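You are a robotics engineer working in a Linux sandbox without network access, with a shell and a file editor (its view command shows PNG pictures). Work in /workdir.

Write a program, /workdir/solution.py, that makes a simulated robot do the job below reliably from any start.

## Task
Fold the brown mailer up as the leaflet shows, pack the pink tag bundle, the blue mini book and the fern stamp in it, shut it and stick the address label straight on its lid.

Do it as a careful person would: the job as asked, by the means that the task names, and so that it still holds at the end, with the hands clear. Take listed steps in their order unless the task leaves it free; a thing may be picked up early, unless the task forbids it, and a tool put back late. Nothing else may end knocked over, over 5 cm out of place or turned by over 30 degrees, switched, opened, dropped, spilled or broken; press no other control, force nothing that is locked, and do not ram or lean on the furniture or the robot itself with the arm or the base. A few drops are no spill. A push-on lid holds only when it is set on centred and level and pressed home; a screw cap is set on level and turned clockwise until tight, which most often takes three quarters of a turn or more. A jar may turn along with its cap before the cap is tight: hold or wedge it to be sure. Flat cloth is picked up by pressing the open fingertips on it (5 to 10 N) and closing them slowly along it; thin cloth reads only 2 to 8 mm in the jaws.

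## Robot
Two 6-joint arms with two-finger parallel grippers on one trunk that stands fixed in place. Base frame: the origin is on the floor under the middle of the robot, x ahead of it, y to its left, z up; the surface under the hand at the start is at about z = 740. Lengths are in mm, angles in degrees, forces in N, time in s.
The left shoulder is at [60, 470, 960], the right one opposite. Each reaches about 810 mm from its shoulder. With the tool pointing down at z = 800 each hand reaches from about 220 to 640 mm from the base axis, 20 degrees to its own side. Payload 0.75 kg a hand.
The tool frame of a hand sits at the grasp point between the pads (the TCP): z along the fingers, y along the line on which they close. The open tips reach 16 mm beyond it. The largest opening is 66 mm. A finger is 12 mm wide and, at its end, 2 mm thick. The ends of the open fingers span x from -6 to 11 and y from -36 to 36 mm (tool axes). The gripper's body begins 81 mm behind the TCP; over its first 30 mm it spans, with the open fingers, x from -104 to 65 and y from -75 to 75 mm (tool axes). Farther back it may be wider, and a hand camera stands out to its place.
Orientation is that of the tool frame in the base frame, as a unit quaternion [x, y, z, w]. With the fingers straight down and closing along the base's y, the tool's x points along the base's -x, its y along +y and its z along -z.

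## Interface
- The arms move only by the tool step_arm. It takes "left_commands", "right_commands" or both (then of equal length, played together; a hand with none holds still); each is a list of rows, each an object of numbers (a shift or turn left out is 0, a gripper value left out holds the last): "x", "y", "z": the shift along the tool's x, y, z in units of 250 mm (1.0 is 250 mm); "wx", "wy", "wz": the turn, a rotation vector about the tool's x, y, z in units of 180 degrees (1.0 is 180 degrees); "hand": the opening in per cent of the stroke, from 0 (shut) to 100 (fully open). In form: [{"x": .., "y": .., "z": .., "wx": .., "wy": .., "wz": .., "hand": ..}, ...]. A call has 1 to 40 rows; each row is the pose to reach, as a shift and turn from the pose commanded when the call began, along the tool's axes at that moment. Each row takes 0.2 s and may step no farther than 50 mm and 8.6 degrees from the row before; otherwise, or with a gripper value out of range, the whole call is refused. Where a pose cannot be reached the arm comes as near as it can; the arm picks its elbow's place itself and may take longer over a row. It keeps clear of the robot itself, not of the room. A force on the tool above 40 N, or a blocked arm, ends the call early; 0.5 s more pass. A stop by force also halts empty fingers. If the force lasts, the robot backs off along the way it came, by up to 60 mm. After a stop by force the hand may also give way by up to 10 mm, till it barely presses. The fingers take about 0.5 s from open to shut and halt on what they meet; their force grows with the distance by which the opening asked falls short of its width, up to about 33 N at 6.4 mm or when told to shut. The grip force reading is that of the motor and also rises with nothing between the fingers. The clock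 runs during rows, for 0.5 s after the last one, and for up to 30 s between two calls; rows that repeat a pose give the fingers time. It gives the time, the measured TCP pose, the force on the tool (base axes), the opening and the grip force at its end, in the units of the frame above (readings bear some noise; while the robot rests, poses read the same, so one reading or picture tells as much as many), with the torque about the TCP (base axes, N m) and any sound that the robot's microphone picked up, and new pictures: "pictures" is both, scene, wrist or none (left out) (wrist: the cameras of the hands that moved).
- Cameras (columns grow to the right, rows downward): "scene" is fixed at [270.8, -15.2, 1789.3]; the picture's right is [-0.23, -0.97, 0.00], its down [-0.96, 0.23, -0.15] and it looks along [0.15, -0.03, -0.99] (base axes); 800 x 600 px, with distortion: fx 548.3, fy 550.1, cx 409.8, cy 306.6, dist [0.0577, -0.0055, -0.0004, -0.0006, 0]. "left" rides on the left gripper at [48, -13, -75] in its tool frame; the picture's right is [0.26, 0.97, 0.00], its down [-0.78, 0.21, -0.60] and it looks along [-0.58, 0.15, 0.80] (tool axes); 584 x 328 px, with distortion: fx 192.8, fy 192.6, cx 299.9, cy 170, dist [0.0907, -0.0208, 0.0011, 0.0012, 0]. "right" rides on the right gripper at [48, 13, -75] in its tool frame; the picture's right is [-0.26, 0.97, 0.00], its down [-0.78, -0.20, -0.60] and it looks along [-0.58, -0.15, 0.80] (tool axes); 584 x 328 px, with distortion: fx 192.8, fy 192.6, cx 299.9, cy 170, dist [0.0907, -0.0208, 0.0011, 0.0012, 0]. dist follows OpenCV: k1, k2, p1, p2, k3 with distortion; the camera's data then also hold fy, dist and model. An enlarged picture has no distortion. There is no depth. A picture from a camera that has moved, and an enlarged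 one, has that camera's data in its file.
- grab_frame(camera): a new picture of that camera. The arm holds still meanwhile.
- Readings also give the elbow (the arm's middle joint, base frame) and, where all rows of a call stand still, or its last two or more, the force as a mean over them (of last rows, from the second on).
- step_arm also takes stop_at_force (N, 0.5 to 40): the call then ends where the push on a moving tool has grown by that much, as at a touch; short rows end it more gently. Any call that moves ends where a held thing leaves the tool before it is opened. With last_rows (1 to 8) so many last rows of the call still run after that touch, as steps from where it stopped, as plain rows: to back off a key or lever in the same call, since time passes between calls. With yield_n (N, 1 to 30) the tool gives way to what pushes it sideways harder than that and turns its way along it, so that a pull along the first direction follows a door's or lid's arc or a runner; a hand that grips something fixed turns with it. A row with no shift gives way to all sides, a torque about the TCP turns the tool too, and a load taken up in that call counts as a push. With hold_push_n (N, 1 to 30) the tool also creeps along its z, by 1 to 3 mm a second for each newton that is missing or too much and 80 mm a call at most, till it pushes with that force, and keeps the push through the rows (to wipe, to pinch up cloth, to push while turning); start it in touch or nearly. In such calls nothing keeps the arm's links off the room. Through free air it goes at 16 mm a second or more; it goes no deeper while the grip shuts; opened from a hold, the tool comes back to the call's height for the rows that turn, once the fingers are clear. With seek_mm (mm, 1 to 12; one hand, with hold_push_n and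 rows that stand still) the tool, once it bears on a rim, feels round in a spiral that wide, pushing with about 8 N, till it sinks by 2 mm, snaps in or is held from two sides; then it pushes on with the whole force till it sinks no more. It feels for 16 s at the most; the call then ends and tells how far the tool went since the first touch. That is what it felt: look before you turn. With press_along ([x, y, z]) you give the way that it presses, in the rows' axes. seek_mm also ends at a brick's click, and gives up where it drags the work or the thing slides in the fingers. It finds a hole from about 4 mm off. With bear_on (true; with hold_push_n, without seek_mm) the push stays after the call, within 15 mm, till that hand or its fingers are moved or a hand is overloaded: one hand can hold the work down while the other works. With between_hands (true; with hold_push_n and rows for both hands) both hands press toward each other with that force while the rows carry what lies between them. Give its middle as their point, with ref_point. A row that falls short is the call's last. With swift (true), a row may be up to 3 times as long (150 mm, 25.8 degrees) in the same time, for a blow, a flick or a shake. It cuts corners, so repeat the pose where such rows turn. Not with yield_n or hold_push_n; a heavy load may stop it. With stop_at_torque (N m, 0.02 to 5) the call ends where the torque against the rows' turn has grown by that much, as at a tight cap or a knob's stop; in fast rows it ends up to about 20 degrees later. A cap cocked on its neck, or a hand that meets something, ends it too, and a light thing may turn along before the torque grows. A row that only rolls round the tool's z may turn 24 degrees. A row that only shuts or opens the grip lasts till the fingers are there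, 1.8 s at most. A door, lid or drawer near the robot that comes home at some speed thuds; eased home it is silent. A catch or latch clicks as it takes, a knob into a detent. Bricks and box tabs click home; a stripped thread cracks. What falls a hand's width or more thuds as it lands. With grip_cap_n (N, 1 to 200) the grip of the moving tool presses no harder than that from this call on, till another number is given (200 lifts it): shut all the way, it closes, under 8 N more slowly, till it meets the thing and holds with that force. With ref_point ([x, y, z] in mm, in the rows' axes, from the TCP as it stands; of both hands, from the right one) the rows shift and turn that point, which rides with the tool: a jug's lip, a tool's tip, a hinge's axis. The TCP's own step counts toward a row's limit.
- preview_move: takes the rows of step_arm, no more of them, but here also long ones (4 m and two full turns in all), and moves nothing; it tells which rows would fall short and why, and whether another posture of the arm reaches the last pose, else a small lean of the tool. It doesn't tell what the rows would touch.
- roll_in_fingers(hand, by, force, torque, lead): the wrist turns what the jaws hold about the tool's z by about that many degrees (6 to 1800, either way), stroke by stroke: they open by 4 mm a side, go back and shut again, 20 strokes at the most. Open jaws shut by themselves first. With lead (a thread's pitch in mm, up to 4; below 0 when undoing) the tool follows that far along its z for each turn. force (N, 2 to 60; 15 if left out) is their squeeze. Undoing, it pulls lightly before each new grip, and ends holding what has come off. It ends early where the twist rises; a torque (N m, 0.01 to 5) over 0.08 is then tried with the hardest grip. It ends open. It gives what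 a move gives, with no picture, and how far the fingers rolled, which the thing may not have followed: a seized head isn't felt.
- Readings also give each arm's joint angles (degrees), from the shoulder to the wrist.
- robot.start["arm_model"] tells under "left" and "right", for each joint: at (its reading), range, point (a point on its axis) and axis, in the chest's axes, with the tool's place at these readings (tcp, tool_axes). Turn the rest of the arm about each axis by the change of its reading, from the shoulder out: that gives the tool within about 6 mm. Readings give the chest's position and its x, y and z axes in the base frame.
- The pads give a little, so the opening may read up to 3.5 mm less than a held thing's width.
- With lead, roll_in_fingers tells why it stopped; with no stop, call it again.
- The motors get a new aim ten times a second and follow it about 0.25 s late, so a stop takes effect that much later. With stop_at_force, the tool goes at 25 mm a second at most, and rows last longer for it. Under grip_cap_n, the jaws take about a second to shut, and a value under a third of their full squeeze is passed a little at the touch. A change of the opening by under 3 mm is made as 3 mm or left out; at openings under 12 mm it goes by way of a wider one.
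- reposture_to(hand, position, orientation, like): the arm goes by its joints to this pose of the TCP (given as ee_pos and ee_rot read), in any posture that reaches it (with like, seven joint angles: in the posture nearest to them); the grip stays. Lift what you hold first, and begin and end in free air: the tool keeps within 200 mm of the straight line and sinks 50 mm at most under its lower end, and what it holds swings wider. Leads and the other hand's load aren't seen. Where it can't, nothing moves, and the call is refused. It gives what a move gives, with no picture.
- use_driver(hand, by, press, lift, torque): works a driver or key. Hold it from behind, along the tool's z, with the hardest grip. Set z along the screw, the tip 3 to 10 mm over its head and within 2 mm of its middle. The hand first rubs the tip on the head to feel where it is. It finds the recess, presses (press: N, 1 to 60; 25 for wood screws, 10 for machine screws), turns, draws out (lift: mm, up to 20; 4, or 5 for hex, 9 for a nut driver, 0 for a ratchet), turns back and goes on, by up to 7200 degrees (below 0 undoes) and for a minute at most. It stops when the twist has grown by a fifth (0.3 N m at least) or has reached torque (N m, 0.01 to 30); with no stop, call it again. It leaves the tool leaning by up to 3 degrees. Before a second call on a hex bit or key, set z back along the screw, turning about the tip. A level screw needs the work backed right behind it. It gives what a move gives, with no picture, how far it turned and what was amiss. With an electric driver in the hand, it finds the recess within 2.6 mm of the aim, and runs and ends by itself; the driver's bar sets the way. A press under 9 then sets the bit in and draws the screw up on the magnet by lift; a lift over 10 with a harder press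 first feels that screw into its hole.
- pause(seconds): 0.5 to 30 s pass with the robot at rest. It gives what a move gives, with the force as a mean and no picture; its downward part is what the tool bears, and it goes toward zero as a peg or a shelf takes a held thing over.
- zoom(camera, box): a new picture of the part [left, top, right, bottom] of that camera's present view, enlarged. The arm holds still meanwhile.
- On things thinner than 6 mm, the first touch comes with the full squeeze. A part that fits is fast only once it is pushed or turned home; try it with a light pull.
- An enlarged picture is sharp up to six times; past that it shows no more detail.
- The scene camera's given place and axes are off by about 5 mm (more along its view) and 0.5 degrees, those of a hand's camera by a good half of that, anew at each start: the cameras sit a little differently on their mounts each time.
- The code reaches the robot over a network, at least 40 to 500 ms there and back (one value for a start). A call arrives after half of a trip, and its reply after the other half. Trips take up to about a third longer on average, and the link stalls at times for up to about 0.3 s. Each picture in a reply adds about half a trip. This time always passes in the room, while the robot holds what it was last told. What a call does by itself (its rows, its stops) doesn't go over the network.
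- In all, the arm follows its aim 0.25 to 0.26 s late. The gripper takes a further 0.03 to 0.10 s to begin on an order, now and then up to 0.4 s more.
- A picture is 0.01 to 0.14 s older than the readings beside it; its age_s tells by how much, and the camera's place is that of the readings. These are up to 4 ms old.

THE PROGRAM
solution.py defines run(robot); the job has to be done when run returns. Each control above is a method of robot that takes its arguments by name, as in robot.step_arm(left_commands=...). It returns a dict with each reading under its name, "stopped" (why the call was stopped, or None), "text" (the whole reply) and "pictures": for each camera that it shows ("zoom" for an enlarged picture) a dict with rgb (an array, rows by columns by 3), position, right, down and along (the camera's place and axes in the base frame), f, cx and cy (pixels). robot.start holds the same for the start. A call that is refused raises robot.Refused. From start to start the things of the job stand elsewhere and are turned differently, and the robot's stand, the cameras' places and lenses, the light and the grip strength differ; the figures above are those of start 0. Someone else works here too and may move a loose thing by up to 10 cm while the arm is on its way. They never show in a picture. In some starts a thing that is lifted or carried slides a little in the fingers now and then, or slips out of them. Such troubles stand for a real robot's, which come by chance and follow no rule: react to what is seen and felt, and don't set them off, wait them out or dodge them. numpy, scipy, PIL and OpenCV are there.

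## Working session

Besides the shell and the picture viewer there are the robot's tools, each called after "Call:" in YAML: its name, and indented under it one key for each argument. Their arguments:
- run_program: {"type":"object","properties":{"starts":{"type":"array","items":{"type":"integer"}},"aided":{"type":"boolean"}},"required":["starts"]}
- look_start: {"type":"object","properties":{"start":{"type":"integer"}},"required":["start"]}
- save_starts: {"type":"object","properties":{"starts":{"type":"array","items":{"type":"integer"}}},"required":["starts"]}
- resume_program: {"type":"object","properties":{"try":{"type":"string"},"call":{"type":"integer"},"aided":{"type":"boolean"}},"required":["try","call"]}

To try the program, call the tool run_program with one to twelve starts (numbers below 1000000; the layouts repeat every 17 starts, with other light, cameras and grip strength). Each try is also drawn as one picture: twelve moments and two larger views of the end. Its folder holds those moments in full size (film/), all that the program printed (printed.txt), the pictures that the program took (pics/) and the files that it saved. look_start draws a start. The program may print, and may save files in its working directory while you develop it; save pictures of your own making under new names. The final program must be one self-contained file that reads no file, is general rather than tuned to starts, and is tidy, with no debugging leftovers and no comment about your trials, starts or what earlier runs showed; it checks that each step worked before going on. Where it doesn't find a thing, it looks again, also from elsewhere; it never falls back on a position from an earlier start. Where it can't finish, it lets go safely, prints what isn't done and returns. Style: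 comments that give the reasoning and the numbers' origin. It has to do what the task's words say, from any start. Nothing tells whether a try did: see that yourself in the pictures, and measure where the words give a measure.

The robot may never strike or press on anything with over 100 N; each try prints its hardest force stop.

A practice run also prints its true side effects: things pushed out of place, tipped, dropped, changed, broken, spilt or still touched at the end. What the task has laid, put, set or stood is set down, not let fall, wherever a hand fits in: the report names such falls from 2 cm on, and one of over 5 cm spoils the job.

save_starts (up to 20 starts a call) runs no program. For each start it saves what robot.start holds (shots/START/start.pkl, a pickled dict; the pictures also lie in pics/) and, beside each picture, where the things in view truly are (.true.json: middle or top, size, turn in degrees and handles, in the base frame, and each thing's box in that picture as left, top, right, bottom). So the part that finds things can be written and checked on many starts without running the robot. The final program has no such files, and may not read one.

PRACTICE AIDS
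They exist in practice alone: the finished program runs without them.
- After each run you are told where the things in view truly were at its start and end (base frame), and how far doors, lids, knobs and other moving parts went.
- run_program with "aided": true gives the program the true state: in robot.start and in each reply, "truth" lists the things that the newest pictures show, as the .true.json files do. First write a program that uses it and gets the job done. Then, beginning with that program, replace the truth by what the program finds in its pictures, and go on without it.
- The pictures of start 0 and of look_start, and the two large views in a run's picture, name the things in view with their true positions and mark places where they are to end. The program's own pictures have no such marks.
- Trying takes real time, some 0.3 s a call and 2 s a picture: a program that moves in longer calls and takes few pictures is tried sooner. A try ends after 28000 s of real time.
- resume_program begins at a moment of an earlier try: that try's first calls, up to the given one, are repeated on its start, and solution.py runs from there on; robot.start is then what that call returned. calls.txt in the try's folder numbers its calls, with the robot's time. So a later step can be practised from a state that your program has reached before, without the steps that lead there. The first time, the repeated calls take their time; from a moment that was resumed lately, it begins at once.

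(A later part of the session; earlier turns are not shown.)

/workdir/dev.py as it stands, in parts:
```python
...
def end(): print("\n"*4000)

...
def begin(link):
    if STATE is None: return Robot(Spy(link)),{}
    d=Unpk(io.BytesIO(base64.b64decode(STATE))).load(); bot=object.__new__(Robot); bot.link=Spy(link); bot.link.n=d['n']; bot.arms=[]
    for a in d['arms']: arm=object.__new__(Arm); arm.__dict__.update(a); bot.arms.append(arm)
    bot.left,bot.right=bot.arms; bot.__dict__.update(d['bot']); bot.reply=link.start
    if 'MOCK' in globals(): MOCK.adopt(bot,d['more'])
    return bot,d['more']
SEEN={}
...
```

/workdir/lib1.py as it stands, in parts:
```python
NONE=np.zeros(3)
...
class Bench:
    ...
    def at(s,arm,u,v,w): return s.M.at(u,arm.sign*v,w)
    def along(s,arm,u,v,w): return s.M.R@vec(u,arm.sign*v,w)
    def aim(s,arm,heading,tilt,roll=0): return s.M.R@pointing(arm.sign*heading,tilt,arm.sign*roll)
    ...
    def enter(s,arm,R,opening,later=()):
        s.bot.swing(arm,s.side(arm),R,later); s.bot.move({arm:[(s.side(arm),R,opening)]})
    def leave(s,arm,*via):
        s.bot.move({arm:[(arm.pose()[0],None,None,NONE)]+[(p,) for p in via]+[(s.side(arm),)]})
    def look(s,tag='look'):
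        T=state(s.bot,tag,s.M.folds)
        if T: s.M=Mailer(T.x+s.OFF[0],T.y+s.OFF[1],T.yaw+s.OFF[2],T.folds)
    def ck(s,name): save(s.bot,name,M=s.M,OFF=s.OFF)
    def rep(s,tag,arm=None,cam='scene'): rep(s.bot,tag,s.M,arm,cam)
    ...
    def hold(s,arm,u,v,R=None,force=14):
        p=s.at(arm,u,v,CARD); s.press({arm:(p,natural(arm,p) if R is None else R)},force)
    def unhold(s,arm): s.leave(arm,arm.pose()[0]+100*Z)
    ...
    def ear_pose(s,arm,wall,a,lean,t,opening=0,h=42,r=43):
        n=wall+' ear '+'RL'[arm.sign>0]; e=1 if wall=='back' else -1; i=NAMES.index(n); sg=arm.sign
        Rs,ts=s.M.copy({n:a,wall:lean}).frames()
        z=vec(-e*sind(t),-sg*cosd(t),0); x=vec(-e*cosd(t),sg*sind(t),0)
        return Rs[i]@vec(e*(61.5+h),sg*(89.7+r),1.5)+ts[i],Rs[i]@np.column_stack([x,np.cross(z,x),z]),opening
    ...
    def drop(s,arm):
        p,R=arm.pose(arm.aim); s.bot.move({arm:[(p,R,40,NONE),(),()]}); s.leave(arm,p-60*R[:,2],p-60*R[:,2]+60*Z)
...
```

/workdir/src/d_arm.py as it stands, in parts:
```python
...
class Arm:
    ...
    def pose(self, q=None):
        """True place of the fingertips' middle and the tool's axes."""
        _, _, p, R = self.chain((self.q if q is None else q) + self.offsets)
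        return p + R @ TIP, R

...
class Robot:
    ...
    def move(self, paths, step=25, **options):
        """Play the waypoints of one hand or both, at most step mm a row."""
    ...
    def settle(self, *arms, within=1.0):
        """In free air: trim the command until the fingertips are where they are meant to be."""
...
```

```bash
cd /workdir && cat e22.py && cat dev.py && cat mk.sh p.sh g.py && cat src/a_base.py src/b_model.py src/d_arm.py
```

```text
def run(link):
    bot,S=begin(link); L,Rr=bot.left,bot.right
    try:
        s=Bench(bot,S['M'],S['OFF'])
        s.hook(L,(-10,243.4),(0,-1),73,(-90,68,-90),48,(-12,62),(-90,84,180)); s.ck('hooked')
        s.hold(L,-12,120,s.aim(L,-90,86,180),force=10)
        s.ear(Rr,'front'); s.back_ear(Rr); s.ear(Rr,'back',keep=True); s.unhold(L); s.look(); s.ck('held')
        s.strip(L,Rr); s.drop(Rr); s.look(); s.ck('stripL')
    except Exception as e: print('FAILED',traceback.format_exc()[-500:])
    end()


# ---- dev helpers
import pickle
np.set_printoptions(precision=1, suppress=True, linewidth=220)
LOG=[]
class Spy:
    def __init__(s,r): s.r=r; s.start=r.start; s.Refused=r.Refused; s.n=0
    def __getattr__(s,name):
        f=getattr(s.r,name)
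        def g(**k):
            r=f(**k); s.n+=1
            for l in r['text'].split('\n'):
                if name in('step_arm','reposture_to') and not l.startswith(('t:','left_','right_','chest','left joints','right joints','taken')): print('NOTE',s.n,l[:250])
            return r
        return g
def thing(r,name):
    for t in r.get('truth',[]):
        if t['name']==name: return t
def true_folds(r):
    out={}
    for t in r.get('truth',[]):
        if 'now' in t:
            w=t['name'].split()[2:]; s={'left':' L','right':' R'}.get(w[0],''); w=' '.join(w[1:] if s else w)
            out[{'front wall':'front','back wall':'back','tuck flap':'flap','lid wing':'wing','outer wall':'outer','wall top':'top','inner wall':'inner'}.get(w,w)+s]=t['now']
    return out
def true_mailer(r):
    m=thing(r,'brown mailer'); return Mailer(m['centre'][0],m['centre'][1],wrap(m['yaw']+90),true_folds(r))
def report(bot,tag,M,arm=None,pic=True):
    r=bot.link.grab_frame(camera='scene') if pic else bot.reply
    m=thing(r,'brown mailer'); s=''
    for a in ([arm] if arm else []):
        s+=' tip %s aim %s F %s'%(M.local(a.pose()[0]),M.local(a.pose(a.aim)[0]),a.force@M.R)
    print(bot.link.n,tag,s,{k:round(v) for k,v in sorted(true_folds(r).items()) if abs(v)>1},m and (m['centre'],m['yaw']+90,m['tilt']))
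def offs11(bot):
    bot.left.offsets=vec(1.405,.948,-1.082,-3.385,.161,-1.043); bot.right.offsets=vec(-.257,.206,.111,.123,-.035,2.455)
def end(): print("\n"*4000)

import base64,os
import io,traceback
STATE=None
class Pk(pickle.Pickler):
    def persistent_id(s,o): return o.__name__ if isinstance(o,type) and o.__module__==Arm.__module__ else None
class Unpk(pickle.Unpickler):
    def persistent_load(s,n): return globals()[n]
def save(bot,name,**more):
    d={'arms':[a.__dict__ for a in bot.arms],'bot':{k:v for k,v in bot.__dict__.items() if k not in('link','left','right','arms','reply')},'n':bot.link.n,'more':more}
    with open('ck_%s.pkl'%name,'wb') as f: Pk(f).dump(d)
    print('CHECKPOINT',name,'call',bot.link.n)
def begin(link):
    if STATE is None: return Robot(Spy(link)),{}
    d=Unpk(io.BytesIO(base64.b64decode(STATE))).load(); bot=object.__new__(Robot); bot.link=Spy(link); bot.link.n=d['n']; bot.arms=[]
    for a in d['arms']: arm=object.__new__(Arm); arm.__dict__.update(a); bot.arms.append(arm)
    bot.left,bot.right=bot.arms; bot.__dict__.update(d['bot']); bot.reply=link.start
    if 'MOCK' in globals(): MOCK.adopt(bot,d['more'])
    return bot,d['more']
SEEN={}
def rep(bot,tag,M,arm=None,cam='scene'):
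    r=bot.link.grab_frame(camera=cam); m=thing(r,'brown mailer'); f=true_folds(r); SEEN.update(f); s=''
    if arm: s=' tip %s err %s F %s'%(M.local(arm.pose()[0]).round(),(arm.pose()[0]-arm.pose(arm.aim)[0])@M.R,(arm.force@M.R).round())
    print(bot.link.n,tag,s,' '.join('%s=%.0f'%(k.replace(' ',''),v) for k,v in sorted(f.items()) if abs(v)>1.5),m and '@%.0f,%.0f,%.0f y%.0f t%s'%(*m['centre'],m['yaw']+90,m['tilt']))
    return m
def peek(bot,arm,p,half=36):
    px=shoot(bot,arm).view(None).pixel(p); x,y=int(np.clip(px[0],half*1.5,583-half*1.5)),int(np.clip(px[1],half,327-half))
    return bot.link.zoom(camera=arm.side,box=[x-int(half*1.5),y-half,x+int(half*1.5),y+half])
def part_name(t):
    w=t['name'].split()[2:]; s={'left':' L','right':' R'}.get(w[0],''); w=' '.join(w[1:] if s else w)
    return {'front wall':'front','back wall':'back','tuck flap':'flap','lid wing':'wing','outer wall':'outer','wall top':'top','inner wall':'inner'}.get(w,w)+s
def centre_of(n):
    o=np.array(PANELS[n][3],float); return (o.min(0)+o.max(0))/2
def all_truth(bot,cams=('scene','left','right'),guess=None):
    T={}
    for c in cams: T.update({t['name']:t for t in bot.link.grab_frame(camera=c).get('truth',[])})
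    m=T.get('brown mailer')
    if m is None or 'MOCK' in globals(): return None,T,set()
    parts={part_name(t):t for t in T.values() if 'now' in t}
    M=Mailer(m['centre'][0],m['centre'][1],wrap(m['yaw']+90),{**(guess or {}),**{n:t['now'] for n,t in parts.items()}})
    free=set()
    for n in parts:
        p=PANELS[n][0]
        while p!='bottom': free.add(p); p=PANELS[p][0]
    free=sorted(free-set(parts))
    if free:
        from scipy.optimize import least_squares
        f=lambda x:np.concatenate([M.copy(dict(zip(free,x))).point(n,*centre_of(n))-vec(*t['centre']) for n,t in parts.items()])
        M.folds.update(zip(free,least_squares(f,[M.folds[n] for n in free]).x))
    return M,T,set(parts)|set(free)
def state(bot,tag,guess=None,cams=('scene','left','right')):
    M,T,known=all_truth(bot,cams,guess)
    if M: print(bot.link.n,tag,' '.join('%s=%.0f'%(n.replace(' ',''),M.folds[n]) for n in NAMES if n in known and abs(M.folds[n])>1.5),'@%.0f,%.0f y%.0f'%(M.x,M.y,M.yaw),'?',[n for n in NAMES[1:] if n not in known and M.folds[n]])
    return M
# sh mk.sh exp.py [run checkpoint]
cat src/*.py dev.py lib1.py $1 > solution.py
if [ -n "$2" ]; then f=$(ls runs/$2*/ck_$3.pkl | tail -1); echo "STATE='$(base64 -w0 $f)'" >> solution.py; echo $f; grep -h "CHECKPOINT $3 " $(dirname $f)/printed.txt; fi
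python3 -m py_compile solution.py
d=$(ls -d runs/${1}* | tail -1); echo $d; grep -v '^$' $d/printed.txt | cut -c1-${2:-260}
# usage: g.py run pattern cols scale [start [end [step]]]
import sys,glob
from util import *
run=sorted(glob.glob('runs/'+(sys.argv[1] if sys.argv[1]!='last' else '')+'*'))[-1]
fs=sorted(glob.glob(f'{run}/pics/{sys.argv[2]}.png'))
a=[int(x) for x in sys.argv[5:]]+[None]*3
fs=fs[a[0]:a[1]:a[2]]
print(run,len(fs))
grid(fs,int(sys.argv[3]),'view/g.png',float(sys.argv[4]))
import numpy as np
import cv2
from scipy.spatial.transform import Rotation as Rot

X, Y, Z = np.eye(3)
TABLE = 740.0           # height of the table top, from the task


def vec(*x):
    return np.array(x, float)


def unit(v):
    v = np.asarray(v, float)
    return v / np.linalg.norm(v)


def turn(rotvec):
    """Rotation matrix of a rotation vector in degrees."""
    return cv2.Rodrigues(np.radians(np.asarray(rotvec, float)))[0]


def turn_of(R):
    """Rotation vector of a matrix, in degrees."""
    return np.degrees(Rot.from_matrix(R).as_rotvec())


def axes(z, y):
    """Tool orientation with the fingers along z, closing as nearly as possible along y."""
    z = unit(z)
    y = unit(np.asarray(y, float) - z * np.dot(y, z))
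    return np.column_stack([np.cross(y, z), y, z])


def cosd(a):
    return np.cos(np.radians(a))


def sind(a):
    return np.sin(np.radians(a))


def wrap(a, period=360.0):
    return (a + period / 2) % period - period / 2


def pointing(heading, tilt, roll=0.0):
    """Tool axes for fingers that point to this compass heading, tilt degrees below the level.

    With no roll the jaws close on a level line and the camera hangs under the hand.
    """
    return turn(Z * heading) @ turn(Y * (tilt - 90)) @ np.diag([-1.0, 1, -1]) @ turn(Z * roll)


# ---------------------------------------------------------------- the mailer
# Mailer axes: u from the front wall to the back wall, v to the left, w up from the table;
# the origin is under the middle of the bottom. Measures are those of the flat blank, in mm.
CARD = 3.0


def mirrored(half):
    return half + [(u, -v) for u, v in reversed(half)]


def build_panels():
    """name: (parent, point on the crease, axis of folding, outline), parents first."""
    panels = {
        'bottom': (None, (0, 0), Z, mirrored([(-61.5, 93.3), (61.5, 93.3)])),
        'front': ('bottom', (-61.5, 0), Y, mirrored(
            [(-61.5, 90), (-134, 90), (-134, 11), (-127, 8), (-124, 2)])),
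        'back': ('bottom', (61.5, 0), -Y, mirrored([(61.5, 90), (134.5, 90)])),
        'lid': ('back', (134.5, 0), -Y, mirrored([(134.5, 82), (255, 82)])),
        'flap': ('lid', (255, 0), -Y, mirrored(
            [(255, 77), (300, 77), (310, 74.3), (317.3, 67), (320, 57)])),
    }
    ear = [(65.3, 89.7), (65.5, 143), (69.5, 146.5), (116.6, 146.5), (130.1, 122.2), (133, 89.7)]
    wing = [(137.3, 81.7), (139.5, 92), (143.7, 101.9), (156.4, 117.8), (171, 131.8),
            (187.9, 145.2), (224.9, 145.2), (246.4, 81.7)]
    for s, n in ((1, 'L'), (-1, 'R')):
        def side(points, su=1):
            return [(su * u, s * v) for u, v in points]
        panels['front ear ' + n] = ('front', (0, s * 89.7), s * X, side(ear, -1))
        panels['back ear ' + n] = ('back', (0, s * 89.7), s * X, side(ear))
        panels['wing ' + n] = ('lid', (0, s * 81.7), s * X, side(wing))
        panels['outer ' + n] = ('bottom', (0, s * 93.3), s * X, side(
            [(-62.7, 93.3), (-62.7, 166.5), (62.7, 166.5), (62.7, 93.3)]))
        panels['top ' + n] = ('outer ' + n, (0, s * 166.5), s * X, side(
            [(-59.3, 166.5), (-59.3, 173.1), (59.3, 173.1), (59.3, 166.5)]))
        panels['inner ' + n] = ('top ' + n, (0, s * 173.1), s * X, side(
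            [(-59.3, 173.1), (-56.1, 243.4), (-44, 243.4), (-43, 246.4), (-23, 246.4), (-22, 243.4),
             (22, 243.4), (23, 246.4), (43, 246.4), (44, 243.4), (56.1, 243.4), (59.3, 173.1)]))
    return panels


PANELS = build_panels()
NAMES = list(PANELS)
SLOTS = [[(su * u, sv * v) for u, v in ((20, 84.4), (45.4, 84.4), (45.4, 89.2), (20, 89.2))]
         for su in (1, -1) for sv in (1, -1)]


def flat_cell(u, v):
    """Row and column of a point of the blank in FLAT, whose cells are half a millimetre wide."""
    return (np.clip(np.rint(2 * (u + 150)), 0, 979).astype(int),
            np.clip(np.rint(2 * (v + 260)), 0, 1039).astype(int))


def build_flat():
    flat = np.full((980, 1040), -1, np.int16)
    shapes = [(i, p[3]) for i, p in enumerate(PANELS.values())] + [(-1, s) for s in SLOTS]
    for i, outline in shapes:
        row, col = flat_cell(*np.array(outline, float).T)
        cv2.fillPoly(flat, [np.column_stack([col, row]).astype(np.int32)], i)
    return flat


FLAT = build_flat()     # which panel each point of the blank belongs to


def build_rims(step=4.0):
    """Points along all cut edges and creases: panel, place, outward normal, whether cut."""
    rims = []
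    shapes = [(i, p[3]) for i, p in enumerate(PANELS.values())] + [(0, s) for s in SLOTS]
    for i, outline in shapes:
        outline = np.array(outline, float)
        for a, b in zip(outline, np.roll(outline, -1, 0)):
            length = np.linalg.norm(b - a)
            count = int(length / step) if length > 7 else 0
            for k in range(count):
                p = a + (b - a) * (k + 0.5) / count
                n = vec(a[1] - b[1], b[0] - a[0]) / length
                if FLAT[flat_cell(*(p - 1.2 * n))] != i:
                    n = -n
                beyond = FLAT[flat_cell(*(p + 1.2 * n))]
                if beyond != i:
                    rims.append((i, *p, *n, beyond < 0))
    rims = np.array(rims)
    zero = np.zeros(len(rims))
    return (rims[:, 0].astype(int), np.column_stack([rims[:, 1:3], zero + CARD / 2]),
            np.column_stack([rims[:, 3:5], zero]), rims[:, 5] > 0)


RIM_PANEL, RIM_POINT, RIM_NORMAL, RIM_CUT = build_rims()


class Mailer:
    """Where the mailer lies and how far each crease is folded, in degrees."""

    def __init__(self, x, y, yaw, folds=None):
        self.x, self.y, self.yaw = x, y, yaw
        self.folds = {name: 0.0 for name in NAMES}
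        self.folds.update(folds or {})

    def copy(self, folds=None):
        return Mailer(self.x, self.y, self.yaw, {**self.folds, **(folds or {})})

    @property
    def R(self):
        return turn(Z * self.yaw)

    def at(self, u, v, w):
        return vec(self.x, self.y, TABLE) + self.R @ vec(u, v, w)

    def local(self, p):
        return (p - vec(self.x, self.y, TABLE)) @ self.R

    def frames(self):
        """Per panel, the turn and shift that take its points from the flat blank to the room."""
        frames = {}
        for name, (parent, crease, axis, _) in PANELS.items():
            if parent is None:
                frames[name] = (self.R, vec(self.x, self.y, TABLE))
            else:
                R, t = frames[parent]
                Q, c = turn(axis * self.folds[name]), vec(*crease, CARD / 2)
                frames[name] = (R @ Q, t + R @ (c - Q @ c))
        return (np.array([f[0] for f in frames.values()]), np.array([f[1] for f in frames.values()]))

    def point(self, name, u, v, w=CARD / 2):
        """Where a point of the flat blank now is."""
        Rs, ts = self.frames()
        i = NAMES.index(name)
        return Rs[i] @ vec(u, v, w) + ts[i]

    def hits(self, eye, targets):
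        """First panel on each line from eye through a target, and how far along (1: the target)."""
        first, nearest = np.full(len(targets), -1), np.full(len(targets), np.inf)
        for i, (R, t) in enumerate(zip(*self.frames())):
            start, along = (eye - t) @ R, (targets - eye) @ R
            face = CARD if start[2] > CARD / 2 else 0.0
            s = (face - start[2]) / np.where(np.abs(along[:, 2]) < 1e-9, 1e-9, along[:, 2])
            p = start + s[:, None] * along
            hit = (FLAT[flat_cell(p[:, 0], p[:, 1])] == i) & (s > 0) & (s < nearest)
            first[hit], nearest[hit] = i, s[hit]
        return first, nearest


# ---------------------------------------------------------------- arms
JOINTS = [0, 1, 3, 4, 5, 6]     # of the seven readings, the third is not a joint
TIP = vec(2, 0, 16)             # middle of the shut fingertips, in tool axes
STIFFNESS = vec(0.9, 4.6, 4.0, 0.3, 1.2, 0.2)       # of the joints, N m for each degree


class Failed(Exception):
    """A step did not work."""


class Arm:
    """Kinematics of one arm. Joint angles are as the motors read them; poses are true ones."""

    def __init__(self, side, start):
        model = start['arm_model'][side]
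        chest = vec(*start['chest position'])
        self.side, self.sign = side, 1 if side == 'left' else -1
        self.home = np.array(model['at'])[JOINTS]
        self.range = np.array(model['range'])[JOINTS]
        self.points = np.array(model['point'])[JOINTS] + chest
        self.axes = np.array([unit(a) for a in np.array(model['axis'])[JOINTS]])
        self.tool = (vec(*model['tcp']) + chest, Rot.from_matrix(np.array(model['tool_axes']).T).as_matrix())
        self.offsets = np.zeros(6)      # true joint angles less their readings
        self.mount = np.zeros(6)        # turn and shift of the camera on its mount
        self.q = self.home.copy()       # last reading
        self.aim = self.home.copy()     # where the joints are meant to be
        self.told = self.tool           # the pose last commanded
        self.way = np.zeros(6)          # which way each joint last turned
        self.trim = np.zeros(6)         # what the model of the lag misses
        self.opening = 100.0
        self.push = np.zeros(3)         # the force that the fingertips are to exert

    def chain(self, q):
        """Joint axes, points on them and the tool pose for these angles."""
        R, t, joint_axes, points = np.eye(3), np.zeros(3), [], []
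        for axis, point, angle in zip(self.axes, self.points, q - self.home):
            joint_axes.append(R @ axis)
            points.append(R @ point + t)
            Q = turn(axis * angle)
            t = t + R @ (point - Q @ point)
            R = R @ Q
        return np.array(joint_axes), np.array(points), R @ self.tool[0] + t, R @ self.tool[1]

    def pose(self, q=None):
        """True place of the fingertips' middle and the tool's axes."""
        _, _, p, R = self.chain((self.q if q is None else q) + self.offsets)
        return p + R @ TIP, R

    def solve(self, tip, R, q):
        """Joint angles near q for this pose, or None if it is out of reach."""
        q = q + self.offsets
        for _ in range(40):
            joint_axes, points, p, now = self.chain(q)
            p = p + now @ TIP
            miss = np.r_[tip - p, 200 * np.radians(turn_of(R @ now.T))]
            if np.abs(miss).max() < 0.02:
                return q - self.offsets
            J = np.vstack([np.cross(joint_axes, p - points).T, 200 * joint_axes.T])
            step = np.degrees(np.linalg.solve(J.T @ J + 4 * np.eye(6), J.T @ miss))
            q = q + step * min(1, 20 / np.abs(step).max())
        return None

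    def postures(self, tip, R):
        """All elbow-up joint angles within the joints' ranges that give this pose."""
        wrist = tip - 216 * R[:, 2] - self.points[1]
        heading = np.degrees(np.arctan2(wrist[1], wrist[0])) * self.axes[0][2]
        found = []
        for roll in (0, 90, 180, -90):
            q = self.solve(tip, R, vec(heading, 25, 90, roll, 50, 0))
            if q is not None:
                q = wrap(q)
                for c in (q, wrap(q * vec(1, 1, 1, 1, -1, 1) + vec(0, 0, 0, 180, 0, 180))):
                    c = self.solve(tip, R, c)
                    if c is not None and self.margin(c) > 0:
                        found.append(c)
                break
        return found

    def room(self, q, poses):
        """The least margin on the way from q through these poses; below zero if one is out of reach."""
        least = self.margin(q)
        for tip, R, *_ in poses:
            start, now = self.pose(q)
            for part in (0.25, 0.5, 0.75, 1):
                q = self.solve(start + (tip - start) * part, turn(turn_of(R @ now.T) * part) @ now, q)
                if q is None:
                    return -99
                least = min(least, self.margin(q))
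        return least

    def margin(self, q):
        """Degrees left to the nearest end of a joint's range; the elbow locks straight near 11."""
        return min((q - self.range[:, 0]).min(), (self.range[:, 1] - q).min(), q[2] - 20)

    def lag(self, q):
        """How far each joint sags under the arm's weight, and how far friction holds it back.

        The links weigh about 0.8, 0.9 and 0.85 kg; the joints give 0.15 degrees for each N m.
        """
        joint_axes, points, p, R = self.chain(q)
        torque = np.zeros(6)
        for kg, centre, joints in ((0.8, 0.45 * points[1] + 0.55 * points[2], 2),
                                   (0.9, (points[2] + points[4]) / 2, 3),
                                   (0.85, p + R @ vec(8, 0, -120), 6)):
            moments = np.cross(centre - points[:joints], -0.00981 * kg * Z)
            torque[:joints] += np.sum(moments * joint_axes[:joints], 1)
        return 0.15 * torque, vec(0.3, 0.24, 0.25, 0.25, 0.17, 0.35) + 0.07 * np.abs(torque)

    def order(self, q):
        """The pose to command so that the joints come to rest at q, exerting self.push."""
        change = q - self.aim
        # Below 0.04 degrees a joint is not worth dragging through its band of friction.
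        self.way = np.where(np.abs(change) > 0.04, np.sign(change), self.way)
        self.aim = q
        sag, band = self.lag(q)
        joint_axes, points, p, R = self.chain(q)
        strain = np.cross(joint_axes, p + R @ TIP - points) @ self.push / 1000 / STIFFNESS
        return self.chain(q - sag + self.way * band + strain + self.trim)[2:]


class Robot:
    """Both arms, moved by waypoints (fingertip place, tool axes, opening in per cent, push)."""

    def __init__(self, link):
        self.link = link
        self.left, self.right = self.arms = [Arm(side, link.start) for side in ('left', 'right')]
        self.note(link.start)

    def note(self, reply):
        self.reply = reply
        for arm in self.arms:
            arm.q = np.array(reply[arm.side + '_joint angles'])[JOINTS]
            arm.read = (vec(*reply[arm.side + '_ee_pos']), Rot.from_quat(reply[arm.side + '_ee_rot']).as_matrix())
            arm.width = reply[arm.side + '_gripper_width']
            arm.force = vec(*reply[arm.side + '_contact_force'])
        return reply

    def plan(self, paths, step):
        """Joint angles and opening for each row, the hands passing their waypoints together."""
        state = {arm: (*arm.pose(arm.aim), arm.opening, arm.push) for arm in paths}
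        rows = {arm: [] for arm in paths}
        q = {arm: arm.aim for arm in paths}
        for i in range(max(len(path) for path in paths.values())):
            goal = {}
            for arm, path in paths.items():
                given = list(path[i]) if i < len(path) else []
                goal[arm] = [old if new is None else new for old, new in zip(state[arm], given + [None] * 4)]
            turns = {arm: turn_of(goal[arm][1] @ state[arm][1].T) for arm in paths}
            # Room is left below a row's limits of 50 mm and 8.6 degrees for the lag's sake.
            count = max(int(np.ceil(max(np.linalg.norm(goal[arm][0] - state[arm][0]) / step,
                                        np.linalg.norm(goal[arm][3] - state[arm][3]) / 3,
                                        np.linalg.norm(turns[arm]) / 5, 1) - 1e-6)) for arm in paths)
            for arm in paths:
                tip, R, _, push = state[arm]
                for part in np.arange(1, count + 1) / count:
                    q[arm] = arm.solve(tip + (goal[arm][0] - tip) * part, turn(turns[arm] * part) @ R, q[arm])
                    if q[arm] is None or arm.margin(q[arm]) < 0:
                        raise Failed('the %s hand cannot reach %s' % (arm.side, np.round(goal[arm][0])))
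                    rows[arm].append((q[arm], goal[arm][2], push + (goal[arm][3] - push) * part))
            state = goal
        return rows

    def move(self, paths, step=25, **options):
        """Play the waypoints of one hand or both, at most step mm a row."""
        rows = self.plan(paths, step)
        for first in range(0, len(next(iter(rows.values()))), 40):
            commands = {}
            for arm in rows:
                p0, R0 = arm.told
                commands[arm.side + '_commands'] = lines = []
                for q, arm.opening, arm.push in rows[arm][first:first + 40]:
                    arm.told = p, R = arm.order(q)
                    numbers = np.r_[R0.T @ (p - p0) / 250, turn_of(R0.T @ R) / 180, arm.opening]
                    lines.append(dict(zip(('x', 'y', 'z', 'wx', 'wy', 'wz', 'hand'), map(float, numbers))))
            self.note(self.link.step_arm(**commands, **options))
            if self.reply['stopped']:
                for arm in rows:
                    arm.told, arm.aim, arm.way, arm.push = arm.read, arm.q, np.zeros(6), np.zeros(3)
                raise Failed(self.reply['stopped'])

    def swing(self, arm, tip, R, later=()):
        """Go by the joints, through free air, into a posture that leaves room for the later poses."""
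        options = arm.postures(tip, R)
        if not options:
            raise Failed('the %s hand cannot reach %s' % (arm.side, np.round(tip)))
        q = max(options, key=lambda c: min(arm.room(c, later), 15) - abs(c[3]) / 100 + (c[4] > 0))
        self.repose(arm, q)

    def repose(self, arm, q, splits=3):
        """Go to these joint angles; where the robot finds no way, go by way of their half."""
        start = arm.q
        arm.aim, arm.trim, arm.push = start, np.zeros(6), np.zeros(3)
        p, R = arm.order(q)
        try:
            self.note(self.link.reposture_to(hand=arm.side, position=p.tolist(), like=np.insert(q, 2, 0).tolist(),
                                             orientation=Rot.from_matrix(R).as_quat().tolist()))
            arm.told = p, R
        except self.link.Refused as refusal:
            arm.aim = start
            if not splits:
                raise Failed(str(refusal))
            self.repose(arm, (start + q) / 2, splits - 1)
            self.repose(arm, q, splits - 1)

    def settle(self, *arms, within=1.0):
        """In free air: trim the command until the fingertips are where they are meant to be."""
        for _ in range(3):
            off = [arm for arm in arms if np.linalg.norm(arm.pose()[0] - arm.pose(arm.aim)[0]) > within]
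            if not off:
                return
            paths = {}
            for arm in off:
                paths[arm] = [arm.pose(arm.aim)]
                sag, band = arm.lag(arm.aim)
                # A joint that was dragged to the end of its band shows what the model misses.
                arm.trim += np.where((arm.aim - arm.q) * arm.way > 0, arm.aim - arm.q, 0)
                arm.aim = arm.q
            self.move(paths)
```

```bash
cd /workdir && sh p.sh 037 220; ls runs/037*/ runs/037*/pics | head -100
```

```text
runs/037_start16
  hook [-2.1  4.4 -0.6] [-1.1  4.2 -0.4] [-1.4  6.4 -0.6] [-4.2  4.1 -0.4]
398 hooked  back=84 backearR=-13 front=87 frontearL=85 frontearR=-12 innerL=35 topL=11 @310,-5,741 y2 t0
404 look front=87 back=84 lid=-7 frontearL=85 backearL=76 wingL=3 innerL=13 frontearR=-12 backearR=-13 @310,-5 y2 ? []
CHECKPOINT hooked call 404
414 straddle  tip [ -67. -133.   43.] err [ 0.  -0.2 -0.1] F [-3. -4.  2.] backearL=76 front=87 frontearL=85 frontearR=-12 innerL=13 @310,-6,742 y2 t0
416 grip 1.8  tip [ -67. -131.   43.] err [-0.5  1.2 -0.5] F [-3. -3.  2.] backearL=76 front=87 frontearL=85 frontearR=-3 innerL=13 @310,-6,742 y2 t0
422 front ear R  tip [-40. -57.  46.] err [-1.1 -1.2  0. ] F [-2. -6. -2.] back=83 backearL=76 backearR=-13 front=85 frontearL=85 frontearR=143 innerL=13 @310,-6,742 y2 t0
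426 dwell front=85 back=83 frontearL=85 backearL=76 innerL=13 frontearR=143 backearR=-13 @310,-6 y2 ? ['lid', 'wing L', 'wing R', 'top R', 'inner R']
429 stood  tip [-19. -90.  43.] err [-0.4  0.1 -0.7] F [-7. -7.  2.] backearL=76 backearR=-13 front=90 frontearL=85 frontearR=91 innerL=13 @311,-6,742 y2 t0
434 front ear R front=87 back=83 lid=-6 frontearL=85 backearL=76 wingL=3 innerL=13 @311,-6 y2 ? ['front ear R', 'back ear R', 'outer R', 'top R', 'inner R']
441 behind  tip [  93. -134.   29.] err [ 0.2 -1.4 -0.8] F [ 0.  0. -4.] backearL=76 backearR=-13 frontearL=85 innerL=13 @311,-6,742 y2 t0
443 60  tip [  29. -121.   37.] err [ 2.7 -2.6 -0.7] F [5. 1. 0.] backearL=76 backearR=50 frontearL=85 frontearR=85 innerL=13 @311,-6,743 y2 t1
445 125  tip [ 23. -71.  30.] err [ 0.8 -4.2 -3.1] F [-2. -4.  4.] back=77 backearL=76 backearR=118 frontearL=85 frontearR=85 innerL=13 @311,-6,742 y2 t0
450 back ear R front=87 back=77 lid=-6 frontearL=85 backearL=76 wingL=2 innerL=13 @311,-6 y2 ? ['front ear R', 'back ear R', 'outer R', 'top R', 'inner R']
456 straddle  tip [  33. -106.   55.] err [0.2 0.3 0.8] F [ 0.  1. -3.] backearL=76 backearR=61 frontearL=85 frontearR=85 innerL=13 @311,-6,742 y2 t0
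458 grip 1.8  tip [  34. -106.   56.] err [1.6 0.2 1.8] F [ 1.  2. -0.] backearL=76 backearR=68 frontearL=85 frontearR=85 innerL=13 @311,-6,742 y2 t0
463 back ear R  tip [ 42. -56.  51.] err [ 1.9 -0.6  2.6] F [ -7. -14.  13.] back=84 backearL=76 backearR=145 frontearL=85 frontearR=85 innerL=13 lid=-14 @311,-6,741 y2 t0
467 dwell front=88 back=84 lid=-14 frontearL=85 backearL=76 innerL=13 frontearR=85 backearR=145 @311,-6 y2 ? ['wing L', 'top R', 'inner R']
473 stood  tip [ 18. -89.  47.] err [-0.6  0.5  0.9] F [-2.  0.  6.] back=92 backearL=76 backearR=91 frontearL=85 frontearR=85 innerL=13 @311,-6,741 y2 t0
477 back ear R front=89 back=93 lid=-9 frontearL=85 backearL=76 innerL=13 frontearR=85 backearR=90 @311,-6 y2 ? ['wing L', 'inner R']
481 look front=87 back=92 lid=-6 frontearL=85 frontearR=85 backearR=90 @311,-6 y2 ? ['back ear L', 'top L', 'inner L']
CHECKPOINT held call 481
488 under  tip [-33. 170.  54.] err [ 0.1  0.6 -0.6] F [ 1.  2. -3.] back=92 backearR=90 frontearL=85 frontearR=85 innerL=36 topL=14 @311,-6,742 y2 t0
490 gripped 1.8  tip [-33. 193.  36.] err [-0.3 -1.8 -0.1] F [ 1. -3.  2.] back=92 backearR=91 frontearL=85 frontearR=85 innerL=37 topL=16 @310,-6,742 y2 t0
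492 raised  tip [-35. 162.  93.] err [-1.7  5.4 -3.3] F [-2.  7.  1.] back=89 backearR=91 frontearL=85 frontearR=85 innerL=28 outerL=38 topL=13 @310,-6,743 y3 t1
494 raised  tip [-33.  83. 118.] err [-0.2  1.   0.2] F [-2.  8.  1.] backearR=91 frontearL=89 frontearR=85 innerL=11 outerL=89 topL=4 @310,-7,742 y3 t0
501 curled front=86 back=90 lid=-7 outerL=48 topL=8 innerL=18 frontearR=85 backearR=91 @310,-7 y3 ? ['front ear L', 'back ear L', 'wing L']
CHECKPOINT raised call 501
504 2b  tip [-36. 126.  46.] err [-3.2  0.1 -1.4] F [-2.  5.  2.] backearL=89 backearR=91 frontearL=89 frontearR=85 innerL=18 outerL=87 topL=6 @310,-7,742 y3 t0
506 2b  tip [-36.  70.  73.] err [-2.6 -2.1  2. ] F [-3.  8.  4.] back=92 backearL=90 backearR=101 frontearL=90 frontearR=85 innerL=47 outerL=90 topL=25 wingL=-4 @297,-20,741 y12 t0
508 2c (96, 52, 66, 100) 65.8  tip [-34.  64.  68.] err [-1.5 -1.5  2.2] F [-3.  6.  4.] back=92 backearL=90 backearR=101 frontearL=90 frontearR=85 innerL=63 outerL=90 topL=26 wingL=-3 @297,-20,741 y12 t0
510 2c (96, 48, 78, 80) 51.9  tip [-27.  67.  62.] err [ 6.2 -2.8  8.5] F [-2. 11.  8.] backearL=90 backearR=99 frontearL=90 frontearR=85 innerL=87 outerL=90 topL=26 wingL=-2 @302,-19,742 y9 t0
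512 2c (96, 48, 84, 45) 37.2  tip [-21.  77.  61.] err [12.3 -4.1 11.4] F [-0.  9. 11.] backearL=90 backearR=98 frontearL=89 frontearR=85 innerL=108 outerL=87 topL=25 @305,-18,742 y7 t0
514 2c (96, 48, 89, 20) 26.4  tip [-14.  78.  64.] err [ 19.1 -11.2  15.6] F [ 5.  1. 12.] backearL=89 backearR=95 frontearL=89 frontearR=85 innerL=120 outerL=87 topL=18 @309,-15,743 y5 t1
516 2c (91, 48, 89, 0) 25.3  tip [-15.  79.  65.] err [ 18.3 -11.8  17.5] F [ 8. -8.  3.] backearL=90 backearR=95 frontearL=89 frontearR=85 innerL=121 outerL=87 topL=17 @308,-13,744 y5 t1
CHECKPOINT pinched call 516
518 down 20.7  tip [ 4. 84. 68.] err [18.2  4.6  5.4] F [-1. 11. 11.] backearL=90 backearR=89 frontearL=89 frontearR=85 innerL=127 outerL=88 outerR=2 topL=14 @318,-7,744 y-1 t2
520 down 20.0  tip [ 6. 84. 64.] err [20.3  5.2  6.2] F [ 3.  7. 17.] backearL=90 backearR=88 frontearL=89 frontearR=85 innerL=129 outerL=89 topL=14 @319,-7,742 y-2 t0
522 down 19.6  tip [ 6. 85. 62.] err [21.   5.6  9.2] F [-0. 11. 24.] backearL=90 backearR=88 frontearL=89 frontearR=85 innerL=131 outerL=89 topL=14 @319,-8,741 y-2 t0
524 down 18.7  tip [ 7. 85. 61.] err [21.3  5.7 13.4] F [-1. 14. 30.] backearL=90 backearR=88 frontearL=90 frontearR=85 innerL=132 outerL=89 topL=14 @319,-8,741 y-2 t0
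526 hard 12.5  tip [10. 84. 71.] err [ 3.2 -1.1  9.8] F [-2.  7. -0.] backearL=90 backearR=88 frontearL=90 frontearR=85 innerL=135 outerL=90 outerR=3 topL=24 wingL=-3 @321,-7,746 y-3 t3
528 open  tip [ 9. 83. 71.] err [ 2.5 -1.4  9.8] F [-3.  7.  0.] backearL=89 backearR=88 frontearL=89 frontearR=85 innerL=114 outerL=85 outerR=3 topL=14 @321,-7,746 y-3 t3
532 strip front=85 back=92 lid=-5 outerL=82 topL=13 innerL=105 frontearR=85 backearR=86 @321,-6 y-3 ? ['front ear L', 'back ear L', 'wing L']
537 look front=86 back=85 frontearL=85 outerL=51 topL=12 innerL=80 frontearR=85 @321,-6 y-3 ? ['back ear L', 'back ear R']
CHECKPOINT stripL call 537
runs/037_start16/:
calls.txt
ck_held.pkl
ck_hooked.pkl
ck_pinched.pkl
ck_raised.pkl
ck_stripL.pkl
film
film.png
pics
printed.txt
solution.py

runs/037_start16/pics:
437_right.json
437_right.png
455_scene.json
455_scene.png
459_scene.json
459_scene.png
460_left.json
460_left.png
461_right.json
461_right.png
471_right.json
471_right.png
473_right.json
473_right.png
479_right.json
479_right.png
482_scene.json
482_scene.png
483_left.json
483_left.png
484_right.json
484_right.png
487_right.json
487_right.png
490_scene.json
490_scene.png
491_left.json
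491_left.png
492_right.json
492_right.png
499_right.json
499_right.png
501_right.json
501_right.png
503_right.json
503_right.png
506_scene.json
506_scene.png
507_left.json
507_left.png
508_right.json
508_right.png
514_right.json
514_right.png
516_right.json
516_right.png
521_right.json
521_right.png
523_scene.json
523_scene.png
524_left.json
524_left.png
525_right.json
525_right.png
531_right.json
531_right.png
533_scene.json
533_scene.png
534_left.json
534_left.png
535_right.json
535_right.png
537_scene.json
537_scene.png
538_left.json
538_left.png
539_right.json
539_right.png
546_left.json
546_left.png
548_left.json
548_left.png
550_left.json
550_left.png
552_left.json
552_left.png
557_scene.json
557_scene.png
558_left.json
558_left.png
559_right.json
559_right.png
562_left.json
562_left.png
564_left.json
564_left.png
```

```bash
cd /workdir && python3 g.py 037 '5[6-9]*' 4 0.7 && ls runs/037*/pics/*.png | tail -32 | xargs -n1 basename | tr '\n' ' '; tail -5 runs/037*/calls.txt
```

```text
runs/037_start16 19
533_scene.png 534_left.png 535_right.png 537_scene.png 538_left.png 539_right.png 546_left.png 548_left.png 550_left.png 552_left.png 557_scene.png 558_left.png 559_right.png 562_left.png 564_left.png 566_left.png 568_left.png 570_left.png 572_left.png 574_left.png 576_left.png 578_left.png 580_left.png 582_left.png 584_left.png 586_left.png 588_scene.png 589_left.png 590_right.png 593_scene.png 594_left.png 595_right.png 533 861.1 s step_arm
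534 864.6 s step_arm
535 864.7 s grab_frame
536 864.9 s grab_frame
537 865.1 s grab_frame
```

View /workdir/view/g.png

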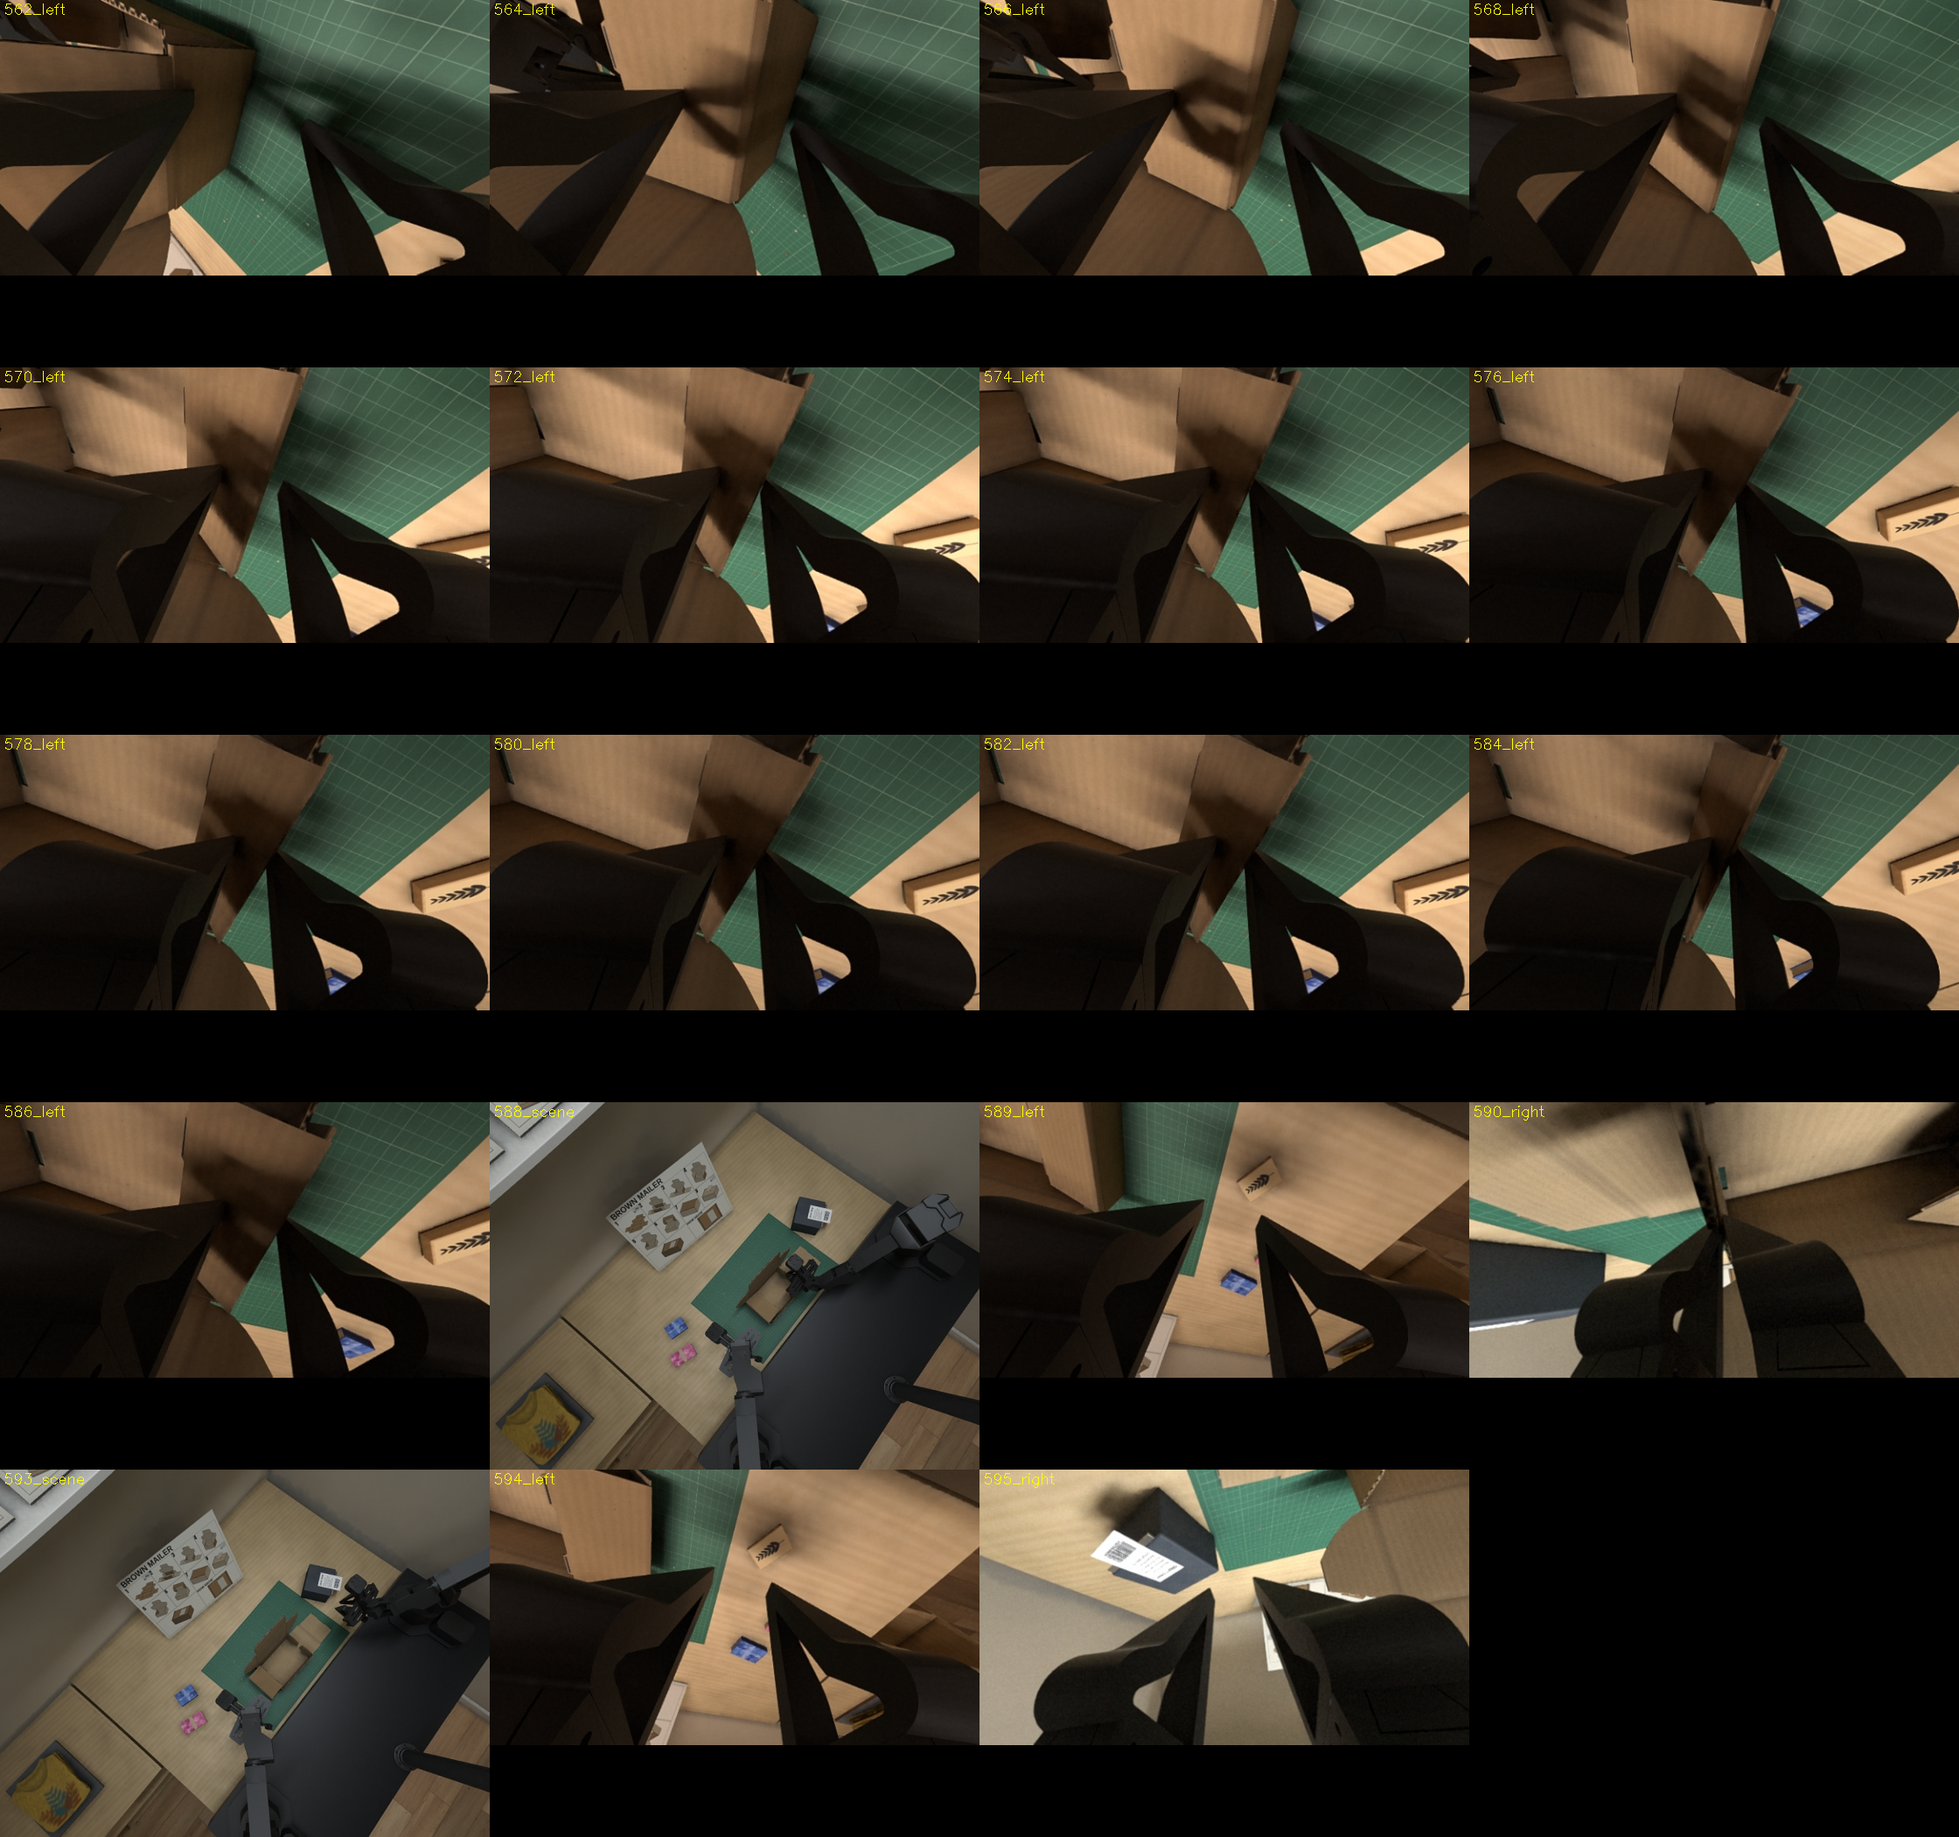

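```bash
cd /workdir
cat > e23.py <<'E'
def pinch(s,arm,tag,cap=10,downs=((3,8),(8,13),(13,17),(18,17))):
    bot=s.bot
    def D(v,w,tilt,o):
        R=s.aim(arm,-90,tilt,-90); return s.at(arm,-33,v,w)+R[:,1]*np.sign(R[:,1]@s.along(arm,0,-1,0))*o*.33,R,o
    bot.move({arm:[D(96,48,89,30),D(91,48,89,0),(),(),(),()]},step=6,grip_cap_n=cap); s.rep(tag+' %.1f'%arm.width,arm,arm.side)
    p,R=arm.pose()[0],arm.pose(arm.aim)[1]
    for dz,f in downs:
        bot.move({arm:[(p-dz*Z,R,0,-f*Z),(),()]},step=3); s.rep('down %.1f'%arm.width,arm,arm.side)
    p=arm.pose()[0]
    bot.move({arm:[(p,R,0,NONE),()]}); bot.move({arm:[(p,R,34),(),()]},grip_cap_n=200); s.rep('open',arm,arm.side)
    bot.move({arm:[D(97,48,89,34)]})
    return SEEN.get('top L',0)>75
def run(link):
    bot,S=begin(link); L,Rr=bot.left,bot.right
    try:
        s=Bench(bot,S['M'],S['OFF']); arm=L
        s.drop(Rr); s.look(); s.hold(Rr,-25,52,s.aim(Rr,-90,86,180),force=12); s.look(); s.ck('raised')
        def U(v,w,tilt=55,o=100):
            R=s.aim(arm,-90,tilt,-90); return s.at(arm,-33,v,w)-R[:,1]*np.sign(R[2,1])*o*.33,R,o
        def D(v,w,tilt,o):
            R=s.aim(arm,-90,tilt,-90); return s.at(arm,-33,v,w)+R[:,1]*np.sign(R[:,1]@s.along(arm,0,-1,0))*o*.33,R,o
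        bot.move({arm:[U(225,60,55,60),U(175,65,55,60)]})
        for path in ([U(150,70,55,70),U(125,88,55,90),U(100,98),U(82,100)],[U(70,98),U(45,90)]): bot.move({arm:path},step=8); s.rep('2b',arm,arm.side)
        for p in [(96,52,66,100),(96,48,78,80),(96,48,84,45),(96,48,89,30)]: bot.move({arm:[D(*p),(),()]},step=6); s.rep('2c %s %.1f'%(p,arm.width),arm,arm.side)
        s.look(); s.ck('ready')
        if not pinch(s,L,'pinch10') and not pinch(s,L,'pinch16',16,((3,10),(8,18),(13,24))):
            s.unhold(Rr); s.look()
            P=lambda o,w:s.ear_pose(Rr,'back',87,w,40,o,45)
            p,R,_=P(50,85); s.enter(Rr,R,50,[P(0,89)])
            bot.move({Rr:[(p-60*R[:,2]+60*Z,),(p-60*R[:,2],),(p-30*R[:,2],),(p,)]}); bot.settle(Rr)
            bot.move({Rr:[P(o,85) for o in (30,15,0,0,0)]+[P(0,88)]}); bot.settle(Rr); s.rep('stood',Rr,'right'); s.look(); s.ck('stood')
            pinch(s,L,'pinch10'); s.drop(Rr)
        bot.move({L:[(None,None,60),()]}); s.leave(L,L.pose()[0]+90*Z); s.look()
    except Exception as e: print('FAILED',traceback.format_exc()[-500:])
    end()
E
sh mk.sh e23.py 037 raised && python3 mock.py 16 | grep -v '@332' | grep -v '^$' | tail
```

```text
runs/037_start16/ck_raised.pkl
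CHECKPOINT raised call 501
CHECKPOINT raised call 513
MOCK call 519 hands near 26.0
CHECKPOINT ready call 529
MOCK call 530 hands near 25.0
MOCK call 546 hands near 21.0
MOCK call 562 hands near 24.0
CHECKPOINT stood call 567
MOCK call 581 hands near 30.0
start 16 t 86 calls 87
```

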